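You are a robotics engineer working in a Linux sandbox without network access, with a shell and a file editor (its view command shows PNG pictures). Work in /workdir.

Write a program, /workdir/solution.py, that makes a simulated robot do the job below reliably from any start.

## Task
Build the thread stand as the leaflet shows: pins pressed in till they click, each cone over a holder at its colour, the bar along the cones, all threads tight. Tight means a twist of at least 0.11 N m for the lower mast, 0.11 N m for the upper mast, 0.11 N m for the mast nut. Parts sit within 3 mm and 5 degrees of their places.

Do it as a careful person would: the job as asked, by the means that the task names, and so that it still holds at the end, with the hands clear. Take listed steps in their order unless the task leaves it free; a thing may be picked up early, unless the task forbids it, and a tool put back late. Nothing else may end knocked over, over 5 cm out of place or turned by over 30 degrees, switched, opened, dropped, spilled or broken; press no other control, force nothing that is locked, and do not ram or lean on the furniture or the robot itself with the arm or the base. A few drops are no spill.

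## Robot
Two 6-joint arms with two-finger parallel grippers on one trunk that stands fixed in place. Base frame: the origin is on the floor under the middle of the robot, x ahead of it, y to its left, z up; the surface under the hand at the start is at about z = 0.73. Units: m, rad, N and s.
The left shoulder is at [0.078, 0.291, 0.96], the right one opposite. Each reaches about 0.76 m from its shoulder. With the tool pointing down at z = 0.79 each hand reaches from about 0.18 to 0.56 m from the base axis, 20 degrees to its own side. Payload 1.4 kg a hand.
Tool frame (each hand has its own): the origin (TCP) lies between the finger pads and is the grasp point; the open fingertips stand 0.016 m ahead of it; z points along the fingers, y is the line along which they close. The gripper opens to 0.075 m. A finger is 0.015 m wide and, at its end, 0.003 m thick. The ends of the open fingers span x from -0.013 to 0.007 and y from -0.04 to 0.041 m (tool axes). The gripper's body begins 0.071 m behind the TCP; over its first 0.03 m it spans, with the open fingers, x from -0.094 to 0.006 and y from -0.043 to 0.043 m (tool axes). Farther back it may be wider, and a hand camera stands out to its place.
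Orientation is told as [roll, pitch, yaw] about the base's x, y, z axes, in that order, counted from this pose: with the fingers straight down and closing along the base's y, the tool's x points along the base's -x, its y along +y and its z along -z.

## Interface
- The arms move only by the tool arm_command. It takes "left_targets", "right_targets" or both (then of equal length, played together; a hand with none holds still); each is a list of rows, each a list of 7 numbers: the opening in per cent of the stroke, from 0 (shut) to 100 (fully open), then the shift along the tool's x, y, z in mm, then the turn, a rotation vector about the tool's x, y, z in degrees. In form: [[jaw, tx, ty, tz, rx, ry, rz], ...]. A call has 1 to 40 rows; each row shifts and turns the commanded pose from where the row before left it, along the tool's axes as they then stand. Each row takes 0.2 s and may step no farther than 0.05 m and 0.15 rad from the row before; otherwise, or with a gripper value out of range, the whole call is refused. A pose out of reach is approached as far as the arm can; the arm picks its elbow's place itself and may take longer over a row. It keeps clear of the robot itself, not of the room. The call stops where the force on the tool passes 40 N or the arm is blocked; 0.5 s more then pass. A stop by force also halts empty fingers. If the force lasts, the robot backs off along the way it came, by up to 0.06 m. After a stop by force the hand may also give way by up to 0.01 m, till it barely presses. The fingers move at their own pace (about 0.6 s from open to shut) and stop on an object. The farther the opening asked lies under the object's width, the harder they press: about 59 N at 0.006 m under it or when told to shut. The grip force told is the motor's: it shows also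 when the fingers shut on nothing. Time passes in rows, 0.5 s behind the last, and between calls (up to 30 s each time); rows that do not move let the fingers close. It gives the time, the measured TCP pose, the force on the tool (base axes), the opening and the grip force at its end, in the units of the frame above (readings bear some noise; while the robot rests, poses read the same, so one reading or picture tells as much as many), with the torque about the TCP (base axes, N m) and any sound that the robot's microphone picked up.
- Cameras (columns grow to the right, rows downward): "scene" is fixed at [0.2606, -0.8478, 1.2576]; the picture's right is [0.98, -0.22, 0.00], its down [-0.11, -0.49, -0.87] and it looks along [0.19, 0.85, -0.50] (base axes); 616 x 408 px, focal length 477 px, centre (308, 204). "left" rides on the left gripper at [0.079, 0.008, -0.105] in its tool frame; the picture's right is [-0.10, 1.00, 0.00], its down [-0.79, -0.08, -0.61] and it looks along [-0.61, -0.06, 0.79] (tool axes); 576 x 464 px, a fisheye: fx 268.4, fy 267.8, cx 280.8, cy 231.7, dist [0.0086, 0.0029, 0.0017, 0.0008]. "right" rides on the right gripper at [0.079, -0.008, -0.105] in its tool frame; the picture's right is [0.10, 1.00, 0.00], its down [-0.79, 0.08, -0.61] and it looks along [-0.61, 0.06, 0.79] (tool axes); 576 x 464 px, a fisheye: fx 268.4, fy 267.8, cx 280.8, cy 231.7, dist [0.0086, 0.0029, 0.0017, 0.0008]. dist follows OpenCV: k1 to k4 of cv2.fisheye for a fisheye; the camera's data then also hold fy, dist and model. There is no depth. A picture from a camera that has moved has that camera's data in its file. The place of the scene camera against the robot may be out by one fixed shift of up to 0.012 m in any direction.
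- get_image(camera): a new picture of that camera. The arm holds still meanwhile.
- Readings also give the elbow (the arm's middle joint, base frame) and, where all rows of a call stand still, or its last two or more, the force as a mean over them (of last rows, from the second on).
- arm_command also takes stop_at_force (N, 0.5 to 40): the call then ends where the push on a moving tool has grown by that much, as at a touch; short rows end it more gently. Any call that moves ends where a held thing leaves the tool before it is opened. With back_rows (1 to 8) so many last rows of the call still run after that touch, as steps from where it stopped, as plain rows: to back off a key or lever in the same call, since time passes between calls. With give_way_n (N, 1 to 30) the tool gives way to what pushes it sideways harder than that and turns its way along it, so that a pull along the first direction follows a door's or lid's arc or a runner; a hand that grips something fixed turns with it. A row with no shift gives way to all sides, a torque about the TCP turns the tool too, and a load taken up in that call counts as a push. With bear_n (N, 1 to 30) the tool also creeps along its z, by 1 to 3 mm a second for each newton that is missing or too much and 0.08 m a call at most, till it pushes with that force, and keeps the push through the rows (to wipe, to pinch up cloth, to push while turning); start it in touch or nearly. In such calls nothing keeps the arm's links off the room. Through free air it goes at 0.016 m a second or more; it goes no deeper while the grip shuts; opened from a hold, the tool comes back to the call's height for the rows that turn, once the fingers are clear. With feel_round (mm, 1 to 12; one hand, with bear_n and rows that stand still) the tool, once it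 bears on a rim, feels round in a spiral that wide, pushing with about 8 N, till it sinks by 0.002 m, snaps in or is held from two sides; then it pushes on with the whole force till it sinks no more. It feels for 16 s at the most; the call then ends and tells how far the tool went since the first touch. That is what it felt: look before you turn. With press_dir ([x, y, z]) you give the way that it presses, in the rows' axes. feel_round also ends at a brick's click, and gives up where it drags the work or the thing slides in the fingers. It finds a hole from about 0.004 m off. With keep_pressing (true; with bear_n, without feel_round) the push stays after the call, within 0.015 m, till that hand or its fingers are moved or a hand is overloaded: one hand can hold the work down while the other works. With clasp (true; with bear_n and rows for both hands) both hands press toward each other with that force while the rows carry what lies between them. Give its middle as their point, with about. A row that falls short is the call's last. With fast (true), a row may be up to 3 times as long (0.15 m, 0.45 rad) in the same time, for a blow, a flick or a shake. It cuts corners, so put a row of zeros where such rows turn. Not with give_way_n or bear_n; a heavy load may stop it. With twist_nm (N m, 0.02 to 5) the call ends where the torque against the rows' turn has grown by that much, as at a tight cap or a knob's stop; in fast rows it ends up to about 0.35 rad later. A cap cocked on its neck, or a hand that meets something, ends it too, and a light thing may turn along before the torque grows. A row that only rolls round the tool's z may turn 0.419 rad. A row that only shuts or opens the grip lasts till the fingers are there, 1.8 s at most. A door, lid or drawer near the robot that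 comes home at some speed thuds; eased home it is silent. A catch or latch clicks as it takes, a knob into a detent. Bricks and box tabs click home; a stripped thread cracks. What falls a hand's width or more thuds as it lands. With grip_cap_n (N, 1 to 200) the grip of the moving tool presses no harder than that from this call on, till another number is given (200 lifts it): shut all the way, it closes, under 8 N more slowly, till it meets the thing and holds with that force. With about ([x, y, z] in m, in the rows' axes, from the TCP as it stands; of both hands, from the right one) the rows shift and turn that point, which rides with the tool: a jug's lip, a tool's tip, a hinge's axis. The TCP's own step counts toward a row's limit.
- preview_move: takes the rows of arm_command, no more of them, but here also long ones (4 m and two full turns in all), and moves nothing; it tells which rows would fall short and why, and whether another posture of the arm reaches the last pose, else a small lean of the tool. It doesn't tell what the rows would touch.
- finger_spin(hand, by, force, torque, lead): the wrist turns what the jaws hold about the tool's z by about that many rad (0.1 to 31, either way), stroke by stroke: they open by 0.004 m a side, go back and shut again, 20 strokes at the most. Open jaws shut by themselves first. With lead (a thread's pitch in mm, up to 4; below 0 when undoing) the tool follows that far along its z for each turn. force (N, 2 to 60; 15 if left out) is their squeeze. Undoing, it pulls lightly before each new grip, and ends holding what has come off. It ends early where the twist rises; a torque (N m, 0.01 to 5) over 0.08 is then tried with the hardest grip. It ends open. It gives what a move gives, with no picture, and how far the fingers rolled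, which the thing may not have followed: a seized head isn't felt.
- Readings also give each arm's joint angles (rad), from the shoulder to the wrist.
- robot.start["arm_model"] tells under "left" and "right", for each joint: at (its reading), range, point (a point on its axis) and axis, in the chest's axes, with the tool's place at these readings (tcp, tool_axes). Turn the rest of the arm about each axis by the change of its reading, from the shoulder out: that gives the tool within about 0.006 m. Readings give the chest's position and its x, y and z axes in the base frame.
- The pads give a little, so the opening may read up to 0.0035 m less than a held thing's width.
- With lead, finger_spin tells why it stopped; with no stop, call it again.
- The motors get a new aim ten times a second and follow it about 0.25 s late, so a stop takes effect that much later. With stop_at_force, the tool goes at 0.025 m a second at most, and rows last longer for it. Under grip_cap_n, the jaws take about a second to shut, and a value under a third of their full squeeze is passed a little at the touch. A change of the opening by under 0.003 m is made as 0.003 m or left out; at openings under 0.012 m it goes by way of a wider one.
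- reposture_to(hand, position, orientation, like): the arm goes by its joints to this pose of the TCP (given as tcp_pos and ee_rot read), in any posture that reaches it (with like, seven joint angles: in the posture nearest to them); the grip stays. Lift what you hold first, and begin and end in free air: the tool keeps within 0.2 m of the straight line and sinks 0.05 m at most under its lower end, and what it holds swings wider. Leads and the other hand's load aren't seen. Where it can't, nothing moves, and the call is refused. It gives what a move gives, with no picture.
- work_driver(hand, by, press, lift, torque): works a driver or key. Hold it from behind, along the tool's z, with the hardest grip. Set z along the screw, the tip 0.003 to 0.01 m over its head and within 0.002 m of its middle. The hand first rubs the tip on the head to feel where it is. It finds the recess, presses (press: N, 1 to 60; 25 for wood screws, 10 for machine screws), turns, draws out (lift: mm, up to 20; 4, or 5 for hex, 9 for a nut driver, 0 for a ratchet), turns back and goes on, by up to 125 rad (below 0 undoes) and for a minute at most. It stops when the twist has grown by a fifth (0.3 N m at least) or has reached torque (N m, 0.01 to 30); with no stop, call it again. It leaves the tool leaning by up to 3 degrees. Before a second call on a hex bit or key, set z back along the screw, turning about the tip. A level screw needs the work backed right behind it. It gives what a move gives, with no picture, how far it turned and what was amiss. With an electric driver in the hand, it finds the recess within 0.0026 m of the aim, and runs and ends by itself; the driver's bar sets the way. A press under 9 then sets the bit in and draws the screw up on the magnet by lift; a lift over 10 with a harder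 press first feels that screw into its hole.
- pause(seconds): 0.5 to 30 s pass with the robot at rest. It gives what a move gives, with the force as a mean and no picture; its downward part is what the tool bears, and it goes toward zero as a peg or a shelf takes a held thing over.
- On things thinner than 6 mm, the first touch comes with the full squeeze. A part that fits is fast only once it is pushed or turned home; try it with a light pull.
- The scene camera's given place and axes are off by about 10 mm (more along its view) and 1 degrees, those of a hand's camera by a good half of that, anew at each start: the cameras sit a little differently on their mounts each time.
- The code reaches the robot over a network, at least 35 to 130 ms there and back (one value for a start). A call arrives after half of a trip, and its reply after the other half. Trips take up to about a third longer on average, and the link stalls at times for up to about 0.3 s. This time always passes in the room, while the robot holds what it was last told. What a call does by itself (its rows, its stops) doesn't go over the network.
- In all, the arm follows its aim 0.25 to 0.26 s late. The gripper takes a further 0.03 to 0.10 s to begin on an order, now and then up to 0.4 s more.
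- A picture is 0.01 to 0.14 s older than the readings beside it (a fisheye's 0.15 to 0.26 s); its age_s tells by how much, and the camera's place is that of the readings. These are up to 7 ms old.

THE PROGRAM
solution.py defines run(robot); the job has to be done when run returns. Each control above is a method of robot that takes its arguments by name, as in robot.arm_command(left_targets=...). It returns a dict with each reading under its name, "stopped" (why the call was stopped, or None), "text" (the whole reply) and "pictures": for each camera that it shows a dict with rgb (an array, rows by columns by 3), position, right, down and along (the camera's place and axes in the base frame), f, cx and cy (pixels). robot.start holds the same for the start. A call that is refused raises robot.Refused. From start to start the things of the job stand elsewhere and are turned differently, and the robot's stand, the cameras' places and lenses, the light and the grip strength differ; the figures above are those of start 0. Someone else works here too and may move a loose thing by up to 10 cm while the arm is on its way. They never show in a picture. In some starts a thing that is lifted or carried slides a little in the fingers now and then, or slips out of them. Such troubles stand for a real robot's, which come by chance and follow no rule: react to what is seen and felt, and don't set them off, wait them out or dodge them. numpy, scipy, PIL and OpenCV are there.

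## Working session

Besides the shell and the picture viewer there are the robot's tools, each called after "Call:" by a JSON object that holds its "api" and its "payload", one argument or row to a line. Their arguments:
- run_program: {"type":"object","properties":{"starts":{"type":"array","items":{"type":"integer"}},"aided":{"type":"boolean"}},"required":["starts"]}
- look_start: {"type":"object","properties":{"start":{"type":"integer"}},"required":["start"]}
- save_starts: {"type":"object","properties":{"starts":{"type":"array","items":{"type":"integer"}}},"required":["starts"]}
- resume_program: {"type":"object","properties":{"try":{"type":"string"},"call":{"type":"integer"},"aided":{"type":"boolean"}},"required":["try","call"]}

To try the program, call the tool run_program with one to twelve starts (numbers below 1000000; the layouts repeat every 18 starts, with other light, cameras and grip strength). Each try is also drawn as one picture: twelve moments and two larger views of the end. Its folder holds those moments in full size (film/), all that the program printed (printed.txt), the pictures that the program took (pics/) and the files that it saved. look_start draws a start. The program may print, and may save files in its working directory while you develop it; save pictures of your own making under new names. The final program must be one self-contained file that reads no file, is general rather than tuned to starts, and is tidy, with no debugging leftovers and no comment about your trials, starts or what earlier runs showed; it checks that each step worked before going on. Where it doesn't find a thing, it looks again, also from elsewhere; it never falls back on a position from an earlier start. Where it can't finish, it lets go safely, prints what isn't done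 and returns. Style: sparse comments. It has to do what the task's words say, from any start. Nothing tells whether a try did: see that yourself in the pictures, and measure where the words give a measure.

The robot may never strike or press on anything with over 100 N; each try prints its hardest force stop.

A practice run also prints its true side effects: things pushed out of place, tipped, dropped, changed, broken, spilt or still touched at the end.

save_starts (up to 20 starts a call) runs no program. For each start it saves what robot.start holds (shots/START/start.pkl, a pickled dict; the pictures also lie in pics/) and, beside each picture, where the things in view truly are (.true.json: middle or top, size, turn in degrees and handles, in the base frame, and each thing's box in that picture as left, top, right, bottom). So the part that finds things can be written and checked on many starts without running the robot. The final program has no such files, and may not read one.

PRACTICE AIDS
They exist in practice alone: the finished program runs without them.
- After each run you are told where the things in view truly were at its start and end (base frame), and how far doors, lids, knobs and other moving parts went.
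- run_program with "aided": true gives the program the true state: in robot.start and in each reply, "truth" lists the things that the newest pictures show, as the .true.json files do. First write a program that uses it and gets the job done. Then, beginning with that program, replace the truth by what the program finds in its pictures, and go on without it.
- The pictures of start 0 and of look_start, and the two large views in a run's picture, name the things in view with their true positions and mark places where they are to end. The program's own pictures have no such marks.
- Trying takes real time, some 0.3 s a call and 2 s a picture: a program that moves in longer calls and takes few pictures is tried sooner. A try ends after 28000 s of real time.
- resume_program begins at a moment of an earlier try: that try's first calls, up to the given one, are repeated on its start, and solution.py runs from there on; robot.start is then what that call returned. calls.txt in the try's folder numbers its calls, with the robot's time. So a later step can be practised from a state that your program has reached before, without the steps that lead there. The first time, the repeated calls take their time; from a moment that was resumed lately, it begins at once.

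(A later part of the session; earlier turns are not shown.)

```bash
cd /workdir; cat src/40_arm.py src/50_plan.py
```

```text
# ---------------------------------------------------------------- the arms

STROKE = 0.075
STRAIGHT = 0.3
REACH = np.array([0.5, 0.45, 0.4, 0.22, 0.18, 0.1])
STIFFNESS = np.array([80, 80, 80, 10, 10, 10])
APEX = np.array([(0.0036, -0.0404, 0.016), (0.0036, 0.0404, 0.016)])


class Calibration:
    """Where a hand and its camera truly are, given the joint readings."""
    # joint offsets, sag under gravity, play of the first two joints, arm's foot, flange, camera
    SIGMA = np.r_[[0.015] * 3, [0.035] * 3, 0.0005, 0.001, 0.002, 0.0005, 0.002, [0.003] * 3, [0.015] * 3,
                  [0.0006] * 3, [0.004] * 3, [0.005] * 3, [0.009] * 3]
    MEAN = np.r_[[0] * 6, 0.0005, 0.001, 0.001, 0.002, 0.005, [0] * 18]

    def __init__(self, kin, lens, mount):
        self.kin, self.lens, self.nominal, self.tips = kin, lens, mount, None
        self.set(self.MEAN)

    def set(self, x):
        self.x = x
        self.foot = shift(*self.kin.foot) @ twist(x[11:17]) @ shift(*-self.kin.foot)
        self.flange, self.mount = twist(x[17:23]), self.nominal @ twist(x[23:29])

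    def terms(self, q, way):
        """How the first eleven parameters turn each joint."""
        T, P, A = self.kin.chain(q)
        weights = [(1.5, (P[1] + P[2]) / 2), (1.0, (P[2] + P[3]) / 2), (1.55, (P[4] + T[:3, 3]) * 0.5)]
        load = [sum(9.81 * m * (A[j, 1] * (c - P[j])[0] - A[j, 0] * (c - P[j])[1]) for m, c in weights[j - 1:])
                for j in (1, 2, 3)]
        M = np.eye(6, 11)
        M[[1, 2, 3], [6, 7, 8]] = load
        M[0, 9], M[1, 10] = -way, math.tanh(load[0] / 0.3)
        return M

    def tool(self, q, way=0.0):
        return self.foot @ self.kin.fk(q + self.terms(q, way) @ self.x[:11]) @ self.flange

    def camera(self, q, way):
        """The camera's pose, and how it moves with the parameters (a twist in the base frame)."""
        M = self.terms(q, way)
        T, P, A = self.kin.chain(q + M @ self.x[:11])
        T = self.foot @ T @ self.flange
        J = np.hstack([np.vstack([np.cross(P, A).T, A.T]) @ M, adjoint(shift(*self.kin.foot)),
                       adjoint(T), adjoint(T @ self.mount)])
        return T @ self.mount, J


def calibrate(arms, sightings):
    """Fits the arms' errors to their fingertips and to sightings of the base; those of a group saw it in one place."""
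    groups = sorted({s.group for s in sightings})
    places = {s.group: s.view.T @ s.seen for s in sightings}
    places = {g: flat(*T[:2, 3], yaw_of(T)) for g, T in places.items()}
    n = len(Calibration.SIGMA)
    for _ in range(8):
        size = n * len(arms) + 3 * len(groups)
        H, b = np.eye(size), np.zeros(size)
        for k, arm in enumerate(arms):
            cal, own = arm.cal, np.arange(n) + n * k
            H[own, own] = cal.SIGMA ** -2
            b[own] = (cal.MEAN - cal.x) / cal.SIGMA ** 2
            if cal.tips is not None:
                pixels = [cal.lens.pixels(tf(inv(cal.mount @ twist(d)), APEX)).ravel()
                          for d in np.vstack([np.zeros(6), 1e-5 * np.eye(6)])]
                J = (np.array(pixels[1:]) - pixels[0]).T / 1e-5
                H[np.ix_(own[23:], own[23:])] += J.T @ J / 0.5 ** 2
                b[own[23:]] += J.T @ (cal.tips.ravel() - pixels[0]) / 0.5 ** 2
        for s in sightings:
            arm, B = s.view.arm, places[s.group]
            camera, J = arm.cal.camera(s.view.q, s.view.way)
            r = untwist(inv(s.seen) @ inv(camera) @ B)
            J = np.hstack([adjoint(inv(B)) @ J, -np.eye(6)[:, [0, 1, 5]]])
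            own = np.r_[np.arange(n) + n * arms.index(arm), np.arange(3) + n * len(arms) + 3 * groups.index(s.group)]
            s.misfit = r @ s.weight @ r
            W = s.weight / (1 + s.misfit / 20)
            H[np.ix_(own, own)] += J.T @ W @ J
            b[own] += J.T @ W @ r
        step = np.linalg.solve(H, b)
        for k, arm in enumerate(arms):
            arm.cal.set(arm.cal.x + step[n * k:n * k + n])
        for g, move in zip(groups, step[n * len(arms):].reshape(-1, 3)):
            places[g] = places[g] @ flat(*move, z=0)
    return places


class Sighting:
    """Where the base lay in one picture."""

    def __init__(self, view, fit, group):
        self.view, self.seen, self.group, self.misfit = view, inv(view.T) @ fit.T, group, 0.0
        cov = 2 * np.linalg.inv(fit.info + np.eye(6)) + camera_doubt(view, fit.T, 0.0006, 0.002)
        self.weight = np.linalg.inv(cov)


class Arm:
    def __init__(self, robot, name):
        start = robot.start
        self.robot, self.name = robot, name
        self.kin = Kinematics(start["arm_model"][name], np.array(start["chest position"]))
        self.q, self.way = self.kin.q0, 0.0
        self.read(start)
        lens = View(start["pictures"][name])
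        self.cal = Calibration(self.kin, lens, inv(self.reading) @ lens.T)
        self.command, self.jaw = self.reading, STROKE
        self.lag = np.array([[4, 10, 8, 6, 8, 7], [-4, -11, -7, -8, -7, -6]]) / 1000
        self.held, self.grip = None, None

    def read(self, reply):
        def get(key):
            return np.array(reply[f"{self.name}_{key}"])
        self.reading = pose(Rot.from_euler("xyz", get("ee_rot")).as_matrix() @ DOWN, get("tcp_pos"))
        q, coarse = self.kin.ik(self.reading), get("joint angles")[[0, 1, 3, 4, 5, 6]]
        if q is None or np.abs(q - coarse).max() > 0.01:
            q = coarse
        self.way = float(np.clip(self.way + (q[0] - self.q[0]) / 0.002, -1, 1))
        self.q, self.force, self.moment = q, get("contact_force"), get("moment")
        self.width, self.squeeze = float(get("grip_width")), float(get("grip_force"))
        self.text, self.stopped = reply["text"], reply["stopped"]

    @property
    def T(self):
        return self.cal.tool(self.q, self.way)

    def bearing(self, p):
        return math.atan2(p[1] - self.kin.foot[1], p[0] - self.kin.foot[0])

    def span(self, p):
        return norm((p - self.kin.foot)[:2])

    def view(self, picture):
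        view = View(picture)
        view.arm, view.q, view.way, view.width = self, self.q, self.way, self.width
        self.pose_view(view)
        return view

    def pose_view(self, view):
        view.T = self.cal.tool(view.q, view.way) @ self.cal.mount

    def balls(self, Q, width=None, load=True):
        """Spheres that fill the arm, the hand and what it holds, for some postures."""
        Q = np.atleast_2d(Q)
        T, P, _ = self.kin.chain(Q + self.cal.terms(Q[len(Q) // 2], 0) @ self.cal.x[:11])
        hand = hand_balls(max(self.width, self.jaw) if width is None else width, self.cal.mount)
        if self.held and load:
            hand = np.vstack([hand, np.c_[tf(self.grip, self.held.shape.balls[:, :3]), self.held.shape.balls[:, 3]]])
        links = [(P[:, j] + s * (P[:, j + 1] - P[:, j]))[:, None] for j, parts in ((1, 4), (2, 6), (3, 2))
                 for s in np.arange(1, parts + 1) / parts]
        X = np.concatenate([*links, hand[:, :3] @ T[:, :3, :3].transpose(0, 2, 1) + T[:, None, :3, 3]], 1)
        return tf(self.cal.foot, X), np.r_[[0.045] * len(links), hand[:, 3]]

    def solve(self, T, margin=0.03):
        """The joint readings at which the hand truly has the pose T."""
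        aim = T
        for _ in range(3):
            q = self.kin.ik(aim)
            if q is None:
                if aim is not T:
                    return None
                aim = self.reading @ inv(self.T) @ T
                continue
            aim = T @ inv(self.cal.tool(q, self.way)) @ self.kin.fk(q)
        return self.kin.ik(aim, margin)

    def play(self, poses, jaws=None, **options):
        """Commands these poses, a row each. Tells whether all rows ran."""
        jaws = [self.jaw] * len(poses) if jaws is None else jaws
        for first in range(0, len(poses), 40):
            rows = []
            for T, jaw in zip(poses[first:first + 40], jaws[first:first + 40]):
                step = untwist(inv(self.command) @ T)
                rows.append([float(np.clip(jaw / STROKE * 100, 0, 100)), *map(float, step[:3] * 1000),
                             *map(float, step[3:] / DEG)])
                self.command, self.jaw = T, jaw
            self.read(self.robot.arm_command(**{self.name + "_targets": rows}, **options))
            if not self.stopped and "out of reach" not in self.text:
                continue
            dropped = "left the tool" in self.text
            if "now the measured one" not in self.text:
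                self.realign()
            self.command = self.reading
            if dropped and self.held:
                raise Dropped(f"the {self.held.name} slipped out of the {self.name} hand")
            return False
        return True

    def realign(self):
        """Makes the robot's aim known again after it fell short."""
        T = self.reading
        angles = Rot.from_matrix(T[:3, :3] @ DOWN).as_euler("xyz")
        try:
            self.read(self.robot.reposture_to(hand=self.name, position=T[:3, 3].tolist(), orientation=angles.tolist()))
        except self.robot.Refused:
            rows = [[self.jaw / STROKE * 100, 0, 0, -0.5, 0, 0, 0]] * 4
            self.read(self.robot.arm_command(**{self.name + "_targets": rows}, stop_at_force=0.5))

    def steps(self, waypoints, pace):
        """Postures from the present one through the waypoints, a row apart, easing out at the end."""
        path = [self.q]
        for q in waypoints:
            T = self.kin.fk(np.linspace(path[-1], q, 9))
            moves = np.array([untwist(inv(a) @ b) for a, b in zip(T, T[1:])])
            size = 8 * max(norm(moves[:, :3], axis=1).max() / pace, norm(moves[:, 3:], axis=1).max() / min(0.135, 5 * pace))
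            path += list(np.linspace(path[-1], q, int(size) + 2)[1:]) + [q] * int(size > 3 and q is not waypoints[-1])
        last = path.pop()
        if np.abs(last - path[-1]) @ REACH > 0.006:
            path += [path[-1] + share * (last - path[-1]) for share in (0.55, 0.85)]
        return np.array(path + [last])

    def lead(self, path, slack=0.002):
        """The commands for a path: each joint that has to move is led by what friction holds it back."""
        rest = self.lag.mean(0)
        commands, way = [], np.zeros(6)
        for k in range(1, len(path)):
            ahead = path[min(k + 1, len(path) - 1)] - path[k - 1]
            far = np.abs(path[-1] - path[0]) + np.ptp(path, axis=0) > 2 * slack
            way = np.where(far & (np.abs(ahead) > 1e-4), np.sign(ahead), way)
            commands.append(path[k] + np.where(way > 0, self.lag[0], np.where(way < 0, self.lag[1], rest)))
        return np.array(commands), way

    def rows_to(self, commands):
        poses = [self.command]
        low = np.maximum(self.kin.limit[:, 0] + 0.005, [-9, -9, STRAIGHT, -9, -9, -9])
        for T in self.kin.fk(np.clip(commands, low, self.kin.limit[:, 1] - 0.005)):
            step = untwist(inv(poses[-1]) @ T)
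            n = int(max(norm(step[:3]) / 0.049, norm(step[3:]) / 0.148)) + 1
            poses += [poses[-1] @ twist(step * k / n) for k in range(1, n)] + [T]
        return poses[1:]

    def follow(self, waypoints, pace=0.035, learn=True, push=None, **options):
        """Moves through some postures. push is a point of the tool and a force that it exerts meanwhile."""
        path = self.steps(waypoints, pace)
        commands, way = self.lead(path)
        if push:
            commands += [self.strain(q, *push) for q in path[1:]]
        poses = self.rows_to(commands)
        ran = self.play(poses + poses[-1:], **options)
        if ran and learn and not push:
            lag = commands[-1] - self.q
            for side, sign in enumerate((1, -1)):
                seen = (way == sign) & (np.abs(self.q - path[0]) > 0.002)
                stuck = (way == sign) & ~seen
                self.lag[side] += np.where(seen, 0.5 * (lag - self.lag[side]), np.where(stuck, 0.0015 * sign, 0))
            self.lag = np.clip(self.lag, -0.035, 0.035)
        return ran

    def postures(self, poses):
        path = [self.solve(T, 0.01) for T in poses]
        if any(q is None for q in path):
            raise Trouble(f"a move is out of the {self.name} arm's reach")
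        return path

    def slide(self, T, pace=0.012, **options):
        """Moves the hand in a straight line."""
        start = self.T
        step = untwist(inv(start) @ T)
        n = int(max(norm(step[:3]) / 0.02, norm(step[3:]) / 0.1)) + 1
        return self.follow(self.postures([start @ twist(step * k / n) for k in range(1, n + 1)]), pace, **options)

    def settle(self, T, tolerance=0.001, point=(0, 0, 0), tries=6, upright=0.4):
        """Nudges the joints till a point of the tool is where the pose T puts it; height counts less."""
        goal, scale = tf(T, point), np.array([1, 1, upright, 0.06, 0.06, 0.04])
        for attempt in range(tries + 1):
            now = self.T
            error = np.r_[goal - tf(now, point), untwist(T @ inv(now))[3:]] * scale
            if norm(error) < tolerance or attempt == tries:
                break
            _, P, A = self.kin.chain(self.q)
            J = np.vstack([np.cross(A, tf(now, point) - P).T, A.T]) * scale[:, None]
            best = (np.inf, None)
            for mask in range(1, 64):
                use = np.array([mask >> j & 1 for j in range(6)], bool)
                dq = np.zeros(6)
                dq[use] = np.linalg.lstsq(J[:, use], error, rcond=None)[0]
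                cost = norm(error - J @ dq) ** 2 + norm(J[:, use] * 0.0025) ** 2
                if cost < best[0] and np.abs(dq[use]).min() > 0.002 and np.abs(dq).max() < 0.15:
                    best = (cost, dq)
            if best[1] is None or not self.follow([self.q + best[1]]):
                break
        return norm(error)

    def strain(self, q, point, force):
        """How far the commands have to lie beyond q for a point of the tool to exert this force."""
        T, P, A = self.kin.chain(q)
        return np.cross(A, tf(T, point) - P) @ force / STIFFNESS

    def bear(self, T, point, force, rows=3):
        """Exerts a force at the pose T without the soft joints giving way sideways."""
        q = self.postures([T])[0]
        goal = q + self.lag.mean(0) + self.strain(q, point, force)
        start = self.kin.ik(self.command)
        return self.play(self.rows_to([*np.linspace(goal if start is None else start, goal, rows + 1)[1:], goal]))

    def set_jaw(self, width):
        """Takes the push off the joints, then opens or shuts the fingers."""
        poses = self.rows_to([self.q + self.lag.mean(0)] * 2)
        self.play(poses + poses[-1:] * 2, [self.jaw] * len(poses) + [width] * 2)
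# ---------------------------------------------------------------- keeping clear

CHEST = [Thing("slab", Block(0.335, 0.87, 0, 0.14), flat(0, 0)), Thing("pole", Block(0.12, 0.08, 0, 0.7), flat(0, 0))]


class Room:
    """What one arm has to keep clear of."""

    def __init__(self, arm, other, things, wall, width=None, load=True):
        self.arm, self.wall, self.width, self.load = arm, wall, width, load
        self.solids = Solids(CHEST + [t for t in things if t is not arm.held and (not other or t is not other.held)])
        self.other = other.balls(other.q) if other else None

    def clearance(self, Q):
        X, r = self.arm.balls(Q, self.width, self.load)
        gap = X[..., 2] - TABLE
        low = (gap < 0.34) | (X[..., 0] < 0.15)
        gap[low] = np.minimum(gap[low], self.solids.distance(X[low]))
        gap = np.minimum(gap, self.wall - X[..., 1])
        own = np.concatenate([X[:, :3], np.tile(self.arm.kin.foot + np.outer([0, 0.04], UP), (len(X), 1, 1))], 1)
        gap[:, 12:] = np.minimum(gap[:, 12:], norm(X[:, 12:, None] - own[:, None], axis=-1).min(-1) - 0.055)
        if self.other:
            Y, s = self.other[0][0], self.other[1]
            apart = np.sqrt(np.maximum((X ** 2).sum(-1)[..., None] + (Y ** 2).sum(-1) - 2 * X @ Y.T, 0))
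            gap = np.minimum(gap, (apart - s).min(-1) - 0.03)
        return (gap - r).min(-1)

    def above(self, q):
        """Some postures that lift the hand from where q has it."""
        T = self.arm.kin.fk(q)
        out = unit(T[:3, 3] * (1, 1, 0) - self.arm.kin.foot * (1, 1, 0))
        for rise, back in ((0.03, 0), (0.07, 0), (0.13, 0), (0.2, 0.03), (0.03, 0.06), (0.1, 0.08), (0.2, 0.12)):
            for tip in (0, 0.15, 0.3, 0.5):
                lifted = self.arm.kin.ik(pose(rotv(np.cross(out, UP) * tip) @ T[:3, :3],
                                              T[:3, 3] + rise * UP - back * out), 0.05)
                if lifted is not None:
                    yield lifted
                    break

    def route(self, goal, margin=0.025):
        """Waypoints to a posture, or None."""
        kin, rng = self.arm.kin, np.random.default_rng(1)
        ends = np.array([self.arm.q, goal])
        tips, given = kin.fk(ends)[:, :3, 3], self.clearance(ends) - 0.002

        def free(a, b):
            Q = np.linspace(a, b, int(np.abs(a - b) @ REACH / 0.012) + 2)
            away = norm(kin.fk(Q)[:, None, :3, 3] - tips, axis=-1)
            need = np.minimum((given + 0.12 * away).min(1), margin)
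            return all(np.all(self.clearance(Q[k::4]) >= need[k::4]) for k in range(min(4, len(Q))))

        if free(*ends):
            return [goal]
        nodes = [*ends, *self.above(ends[0]), *self.above(goal)]
        for _ in range(40):
            p = tips[0] + rng.random() * (tips[1] - tips[0]) + rng.normal(0, 0.07, 3)
            p[2] = rng.uniform(0.95, 1.2)
            q = kin.ik(tool_pose(p, self.arm.bearing(p) + rng.normal(0, 0.4), rng.uniform(0.2, 1.1)), 0.05)
            nodes += [] if q is None else [q]
        nodes = np.array(nodes)
        nodes = nodes[(np.arange(len(nodes)) < 2) | (self.clearance(nodes) > min(given.min(), margin))]
        cost, checked = np.abs(nodes[:, None] - nodes) @ REACH + 0.1, {(0, 1): False}
        cost[0, 1] = cost[1, 0] = 0
        for _ in range(150):
            before = dijkstra(cost, indices=0, return_predecessors=True)[1]
            if before[1] < 0:
                return None
            path = [1]
            while path[0]:
                path.insert(0, before[path[0]])
            for a, b in zip(path, path[1:]):
                if (a, b) not in checked:
                    checked[a, b] = checked[b, a] = free(nodes[a], nodes[b])
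                if not checked[a, b]:
                    cost[a, b] = cost[b, a] = 0
                    break
            else:
                return list(nodes[path[1:]])
        return None
```

```bash
cd /workdir; cat src/60_job.py src/70_handle.py
```

```text
# ---------------------------------------------------------------- moving and looking

class Worker:
    def __init__(self, robot):
        self.robot = robot
        self.arms = self.left, self.right = Arm(robot, "left"), Arm(robot, "right")
        self.things, self.sightings, self.base = [], [], None
        X, r = self.left.balls(self.left.q)
        self.wall = max(0.47, (X[0, :, 1] + r).max() + 0.01)

    def other(self, arm):
        return self.right if arm is self.left else self.left

    def room(self, arm, but=(), alone=False, **hand):
        things = [t for t in self.things if t not in but]
        return Room(arm, None if alone else self.other(arm), things, self.wall, **hand)

    def go(self, arm, q):
        route = None if q is None else self.room(arm).route(q)
        if route is None:
            raise Trouble(f"the {arm.name} hand has no free way")
        if not arm.follow(route, 0.025 if arm.held else 0.04):
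            raise Trouble(f"the {arm.name} arm was stopped on its way")

    def rest(self, arm):
        side = np.sign(arm.kin.foot[1])
        q = arm.solve(tool_pose((0.33, 0.35 * side, 1.03), 0.15 * side, 0.4))
        if np.abs(q - arm.q).max() > 0.1:
            self.go(arm, q)

    def look(self, arm):
        view = arm.view(self.robot.get_image(camera=arm.name)["pictures"][arm.name])
        self.cover(view)
        return view

    def cover(self, view):
        view.covers = []
        for arm in self.arms:
            view.cover("hand", arm.T, finger_slices(arm.width))
            if arm.held:
                arm.held.T = arm.T @ arm.grip
        for thing in self.things:
            view.cover(thing, thing.T, thing.shape.slices)

    def refit(self, thing, view, slack=0.003, turn=0.02, doubt=1.0):
        """Fits a standing thing near where it is held to be; the base is fitted with what is fast in it."""
        things = [thing] + [t for t in self.things if thing is self.base and t.seat is not None and t.shape in FAST]
        cov = spread(slack, slack, 0.0002, 0.001, 0.001, turn)
        return Fit([view], things, thing.T, cov + camera_doubt(view, thing.T, 0.001 * doubt, 0.004 * doubt))

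    def move_base(self, T):
        self.base.T = flat(*T[:2, 3], yaw_of(T))
        for thing in self.things:
            if thing.seat is not None:
                thing.T = self.base.T @ thing.seat

    def calibration_looks(self, arm, count, floor):
        """Postures with the base in view that tell most about the arm's errors."""
        rng, room, found = np.random.default_rng(2), self.room(arm), []
        for _ in range(500):
            aim = tf(self.base.T, (rng.uniform(-0.1, 0.1), rng.uniform(-0.04, 0.04), PLATE))
            T = tool_pose(aim, arm.bearing(aim) + rng.uniform(-1.4, 1.4), rng.uniform(0, 0.8))
            T = T @ twist([0, 0, 0, rng.uniform(-0.25, 0.25), 0, 0])
            ray = T[:3, :3] @ (-0.4, 0, 0.92)
            T[:3, 3] = aim - ray * (floor + rng.uniform(0, 0.1) - aim[2]) / max(-ray[2], 0.45)
            q = arm.solve(T, 0.1) if ray[2] < -0.45 else None
            if q is not None and room.clearance(q)[0] > 0.04 and arm.balls(q)[0][0, :, 2].min() > floor - 0.02:
                camera, J = arm.cal.camera(q, 0)
                found.append((q, np.diag([1000] * 3 + [300] * 3) @ adjoint(inv(camera)) @ J))
        H, chosen = np.diag(Calibration.SIGMA ** -2), []
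        for _ in range(min(count, len(found))):
            cov = np.linalg.inv(H)
            q, J = found.pop(int(np.argmax([np.linalg.det(np.eye(6) + J @ cov @ J.T) for _, J in found])))
            H += J.T @ J
            chosen.append(q)
        while chosen:
            yield chosen.pop(int(np.argmin(np.abs(np.array(chosen) - arm.q) @ REACH)))

    def calibrate(self, count, floor, group, doubt):
        for arm in self.arms:
            self.rest(self.other(arm))
            views = []
            for q in self.calibration_looks(arm, count, floor):
                self.go(arm, q)
                views.append(self.look(arm))
                fit = self.refit(self.base, views[-1], 0.004, doubt=doubt)
                views[-1].slopes = {}
                if fit.score > 0.5 and fit.count > 100:
                    self.sightings.append(Sighting(views[-1], fit, group))
            if arm.cal.tips is None:
                arm.cal.tips = fingertips(views)
            self.move_base(calibrate(self.arms, self.sightings)[group])


# ---------------------------------------------------------------- picking and placing

Plan = namedtuple("Plan", "merit arm thing grip heading")
# Where a part goes: its foot's place in the base's frame, the height at which it meets its mate, and the play there.
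Seat = namedtuple("Seat", "x z entry play")
TILTS = (0.35, 0.5, 0.62, 0.74, 0.86, 0.98)


def nominal_grip(shape, tilt):
    hold = HOLDS[shape]
    return inv(tool_pose((-hold.back, 0, hold.height), 0, tilt))


def hand_pose(grip, p, heading):
    """The hand's pose that stands a part at p."""
    return flat(p[0], p[1], heading, p[2]) @ inv(grip)


def clear_height(shape):
    """How far the hand has to rise for its fingers to be over a part."""
    return shape.height - HOLDS[shape].height + 0.032


class Handler(Worker):
    def headings(self, arm, shape, T):
        if shape is BAR:
            return [yaw_of(T), yaw_of(T) + math.pi]
        return arm.bearing(T[:3, 3]) + np.arange(-90, 91, 15) * DEG

    def approach(self, room, grip, p, headings, rise):
        """The merit of the best heading for the hand at a part that stands at p and over it, and that heading."""
        best, arm = (-np.inf, None), room.arm
        for heading in sorted(headings, key=lambda h: abs(wrap(h - arm.bearing(p)))):
            merit = 1 - 0.15 * abs(wrap(heading - arm.bearing(p)))
            if merit < best[0]:
                break
            ends = [arm.solve(raised(hand_pose(grip, p, heading), dz), 0.07) for dz in (rise, 0.008, 0)]
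            if any(q is None for q in ends):
                continue
            gaps = room.clearance([*np.linspace(ends[0], ends[1], int(rise / 0.02) + 2), ends[2]])
            merit -= max(1 - gaps[:-1].min() / 0.014, 0) + max(0.9 - ends[0][2], 0)
            if gaps[:-1].min() > 0.004 and gaps[-1] > 0 and merit > best[0]:
                best = (merit, heading)
        return best

    def swing(self, room, grip, p):
        """The headings, clockwise, through which the hand can turn a part that stands at p."""
        arm, ends = room.arm, []
        for way in (1, -1):
            turn = -0.1
            while turn < 1.15:
                q = arm.solve(hand_pose(grip, p, arm.bearing(p) + way * (turn + 0.1)), 0.1)
                if q is None or room.clearance(q)[0] < 0.008:
                    break
                turn += 0.1
            ends.append(arm.bearing(p) + way * turn)
        return ends

    def placing(self, arm, thing, grip, goal, rise):
        """The merit of setting a part down at the pose goal, and the heading for it."""
        mates = [t for t in self.things if t.seat is not None and t.shape is not CONE
                 and norm((t.p - goal[:3, 3])[:2]) < 0.01]
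        room = self.room(arm, [thing, *mates], alone=True, width=HOLDS[thing.shape].gape, load=False)
        merit, heading = self.approach(room, grip, goal[:3, 3], self.headings(arm, thing.shape, goal), rise)
        if heading is not None and thing.shape in THREADED and goal[2, 3] > TABLE + PLATE:
            first, last = self.swing(room, grip, goal[:3, 3])
            merit = merit - max(1.8 - (first - last), 0) if first - last > 0.6 else -np.inf
        return merit, heading

    def plan(self, things, goal, rise, arms=None):
        """The best way to take one of these parts to the pose goal (with None: just to take it)."""
        best = Plan(-np.inf, None, None, None, None)
        for arm, tilt in itertools.product(arms or self.arms, TILTS):
            shape, merit = things[0].shape, 1 - 0.5 * tilt
            grip = nominal_grip(shape, tilt)
            near = [t for t in things if arm.span(t.p) < 0.74]
            if arm.held or not near or merit + 1 < best.merit:
                continue
            if goal is not None:
                merit += self.placing(arm, things[0], grip, goal, rise)[0] - 1
            for thing in near:
                if merit + 1 > best.merit:
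                    room = self.room(arm, [thing], alone=True, width=HOLDS[shape].gape)
                    value, heading = self.approach(room, grip, thing.p, self.headings(arm, shape, thing.T),
                                                   clear_height(shape))
                    if merit + value > best.merit:
                        best = Plan(merit + value, arm, thing, grip, heading)
        return best

    def pick(self, plan):
        _, arm, thing, grip, heading = plan
        shape, hold = thing.shape, HOLDS[thing.shape]
        self.rest(self.other(arm))
        arm.jaw = hold.gape
        self.go(arm, arm.solve(raised(hand_pose(grip, thing.p, heading), clear_height(shape))))
        view = self.look(arm)
        fit = self.refit(thing, view)
        dev_fit(self, "pick", thing, view, fit)  #dev
        if fit.score < 0.3:
            raise Trouble(f"the {thing.name} isn't where it was")
        if shape is BAR:
            heading += wrap(yaw_of(fit.T) - heading, math.pi)
        thing.T = flat(*fit.T[:2, 3], heading, fit.T[2, 3])
        T = thing.T @ inv(grip)
        arm.slide(raised(T, 0.004))
        arm.settle(T, 0.0013, upright=0.8)
        arm.set_jaw(0)
        dev_note(self, "gripped", arm.width * 1000, arm.squeeze, untwist(inv(T) @ arm.T) * MM)  #dev
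        if not hold.across - 0.0065 < arm.width < hold.across + 0.003:
            raise Trouble(f"the fingers missed the {thing.name}")
        found = inv(arm.T) @ thing.T
        pitch = untwist(found @ inv(grip))[4]
        arm.held, arm.grip = thing, pose(rotv([0, pitch, 0]) @ grip[:3, :3], found[:3, 3] * (1, 0, 1))
        arm.slide(raised(arm.T, 0.035 if shape is PIN else 0.028), learn=False)

    def regard_held(self, arm, view):
        """Measures how the part sits in the fingers."""
        thing = arm.held
        A = adjoint(inv(arm.grip))
        fits = []
        for slide, turn in ((0.0012, 0.015), (0.006, 0.08)):
            cov = A @ spread(slide, 0.0005, slide, 0.004, turn, 0.004) @ A.T
            fits.append(Fit([view], [thing], arm.T @ arm.grip, cov))
        fit = fits[int(fits[1].score > fits[0].score + 0.08)]
        dev_fit(self, "held %.2f %.2f" % (fits[0].score, fits[1].score), thing, view, fit)  #dev
        if fit.score > 0.25:
            thing.T, arm.grip = fit.T, inv(arm.T) @ fit.T

    def release(self, arm):
        thing = arm.held
        thing.T = arm.T @ arm.grip
        arm.held = None
        arm.set_jaw(HOLDS[thing.shape].gape)
        self.back_off(arm, clear_height(thing.shape))

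    def back_off(self, arm, rise):
        start = arm.T
        for back in (0, 0.4, 1):
            T = shift(*(rise * UP - back * rise * unit(start[:3, 2] * LEVEL))) @ start
            if arm.solve(T, 0.06) is not None:
                return arm.slide(T)
        return arm.slide(start @ shift(0, 0, -rise))

    def put_down(self, arm, goal):
        """Stands the held part on the table."""
        thing, p = arm.held, goal[:3, 3]
        heading = self.placing(arm, thing, arm.grip, goal, 0.03)[1]
        if heading is None:
            raise Trouble(f"the {thing.name} can't be put down there")
        self.rest(self.other(arm))
        self.go(arm, arm.solve(hand_pose(arm.grip, p + 0.03 * UP, heading)))
        self.regard_held(arm, self.look(arm))
        arm.slide(hand_pose(arm.grip, p + 0.003 * UP, heading))
        arm.slide(hand_pose(arm.grip, p - 0.002 * UP, heading), 0.003, push=(arm.grip[:3, 3], -1.5 * UP))
        self.release(arm)
        thing.T = flat(*thing.p[:2], yaw_of(thing.T))
        view = self.look(arm)
        fit = self.refit(thing, view)
        dev_fit(self, "put", thing, view, fit)  #dev
        if fit.score < 0.3:
            raise Trouble(f"the {thing.name} doesn't stand where it was put")
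        thing.T = flat(*fit.T[:2, 3], yaw_of(fit.T))

    def on_table(self, X, margin=0.0):
        """Whether points lie within the ground on which things were found."""
        return np.array([cv2.pointPolygonTest(self.ground, (float(x), float(y)), True) >= margin
                         for x, y in np.reshape(X, (-1, 3))[:, :2]]).reshape(np.shape(X)[:-1])

    def free_spots(self, thing, wish, keep_free=()):
        """Poses on the table with room for a part, the nearest to wish first."""
        solids = Solids([t for t in self.things if t is not thing] + list(keep_free) + CHEST)
        grid = np.mgrid[0.2:0.7:0.025, -0.5:0.5:0.025].reshape(2, -1).T
        grid = np.c_[grid, np.full(len(grid), TABLE)]
        grid = grid[self.on_table(grid) & (solids.distance(grid + 0.008 * UP) > 0.03)]
        balls = thing.shape.balls[thing.shape.balls[:, 2] < 0.02]
        for p in sorted(grid, key=wish):
            for yaw in np.arange(12) * 15 * DEG if thing.shape is BAR else [0]:
                T = flat(*p[:2], yaw)
                X = tf(T, balls[:, :3])
                if (solids.distance(X) - balls[:, 3]).min() > 0.025 and self.on_table(X[::5], -0.02).all():
                    yield T

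    def sight_seat(self, arm, seat):
        """Looks at the held part and at the stand. Gives the stand's frame as this hand sees it."""
        view = self.look(arm)
        self.regard_held(arm, view)
        self.cover(view)
        fit = self.refit(self.base, view, 0.002, 0.01)
        dev_fit(self, "stand", self.base, view, fit)  #dev
        if fit.score < 0.3:
            raise Trouble("the stand isn't where it was")
        return fit.T

    def offer(self, arm, seat, sunk, force):
        """Brings the held part onto its mate, till it has sunk by so much. Gives its pose as a function of height."""
        thing = arm.held
        goal = self.base.T @ shift(seat.x, AXIS_Y, seat.z)
        heading = self.placing(arm, thing, arm.grip, goal, seat.entry - seat.z + 0.015)[1]
        if heading is None:
            raise Trouble(f"the {thing.name} can't be brought to its place")
        axes = rotv([0, 0, heading])[:, :2]
        peek = axes[:, 1] * 0.035 * (thing.shape is BAR) * (1 if arm is self.right else -1)
        self.go(arm, arm.solve(hand_pose(arm.grip, goal[:3, 3] + (seat.entry - seat.z + 0.015) * UP + peek, heading)))

        grid = np.mgrid[-0.007:0.0071:0.0005, -0.005:0.0051:0.0005].reshape(2, -1).T
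        chance = np.exp(-0.5 * ((grid / (0.002, 0.0012)) ** 2).sum(1))
        catch = 1 / (1 + (norm(grid[:, None] - grid, axis=-1) / seat.play) ** 6)
        aim, drift = np.zeros(2), np.array([-0.0005, 0])
        for attempt in range(12):
            if attempt % 4 == 0:
                frame = self.sight_seat(arm, seat)
                mouth, foot = tf(frame, (seat.x, AXIS_Y, seat.entry)), arm.grip[:3, 3]
                if thing.shape is BAR:
                    heading += wrap(yaw_of(frame) - heading, math.pi)

            def at(height, spot=aim - drift):
                return hand_pose(arm.grip, mouth + axes @ spot + height * UP, heading)

            if attempt == 0:
                arm.slide(at(0.009))
            arm.slide(at(0.0035))
            arm.settle(at(0.0025), min(0.4 * seat.play, 0.002), foot, tries=4)
            arm.slide(at(-0.002), 0.002, learn=False)
            for push in (0.6 * force, force):
                if (tf(arm.T, foot) - mouth)[2] > -sunk:
                    arm.bear(at(-sunk), foot, -push * UP)
            there = tf(arm.T, foot) - mouth
            dev_note(self, "peck", attempt, aim * 1000, there @ axes * 1000, there[2] * 1000, arm.force[2])  #dev
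            if there[2] < -sunk:
                return lambda z: at(z - seat.entry, there @ axes), lambda: (tf(arm.T, foot) - mouth)[2] + seat.entry
            chance *= 1 - 0.85 * catch[norm(grid - there @ axes, axis=1).argmin()]
            drift += 0.4 * (there @ axes - aim)
            aim = grid[(catch @ chance).argmax()]
            arm.slide(at(0.012 if attempt % 4 == 3 else 0.005, there @ axes), learn=False)
        raise Trouble(f"the {thing.name} doesn't find its place")

    def screw(self, arm):
        """Turns the held part clockwise, stroke by stroke, till it is tight. Ends with the fingers open round it."""
        thing, gape = arm.held, HOLDS[arm.held.shape].across + 0.018
        p = tf(arm.T @ arm.grip, (0, 0, 0))
        grip = arm.grip @ shift(0, 0, -0.003 * (thing.shape is NUT))
        mates = [t for t in self.things if t.seat is not None and norm((t.p - p)[:2]) < 0.01]
        first, last = self.swing(self.room(arm, mates, width=gape, load=False), grip, p)
        middle = (first + last) / 2

        def heading():
            return middle + wrap(yaw_of(arm.T @ grip) - middle)

        def arc(end, sink):
            begin = heading()
            return arm.postures([hand_pose(grip, p - sink * UP, h)
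                                 for h in np.linspace(begin, end, int(abs(end - begin) / 0.12) + 2)[1:]])

        turned, stops = 0.0, 0
        while stops < 2:
            if turned > 5.5 * 2 * math.pi:
                raise Trouble(f"the {thing.name} doesn't get tight")
            begin, sink = heading(), min(turned / (6 * math.pi), 1) * THREAD
            ran = arm.follow(arc(last, sink + 0.003 * (thing.shape is NUT and not turned)), 0.03,
                             push=(grip[:3, 3], -1.0 * UP), twist_nm=TWIST)
            stroke = begin - heading()
            turned += max(stroke, 0)
            stops = 0 if ran or "torque grew" not in arm.text else stops + 1 if stroke < 0.35 else 1
            dev_note(self, "stroke %.2f %.2f" % (stroke, turned / 6.283), ran, arm.moment, arm.force, (tf(arm.T @ grip, (0, 0, 0)) - p) * 1000)  #dev
            arm.set_jaw(gape)
            back = [first, max(middle + 0.25, min(heading(), first)), middle][stops]
            arm.follow(arc(back, sink), 0.04)
            if stops < 2:
                arm.settle(hand_pose(grip, p - sink * UP, back), 0.002 if thing.shape is NUT else 0.004, tries=2, upright=1)
                arm.set_jaw(0)
        if turned < 1.5 * 2 * math.pi:
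            raise Trouble(f"the {thing.name} jams on its thread")
```

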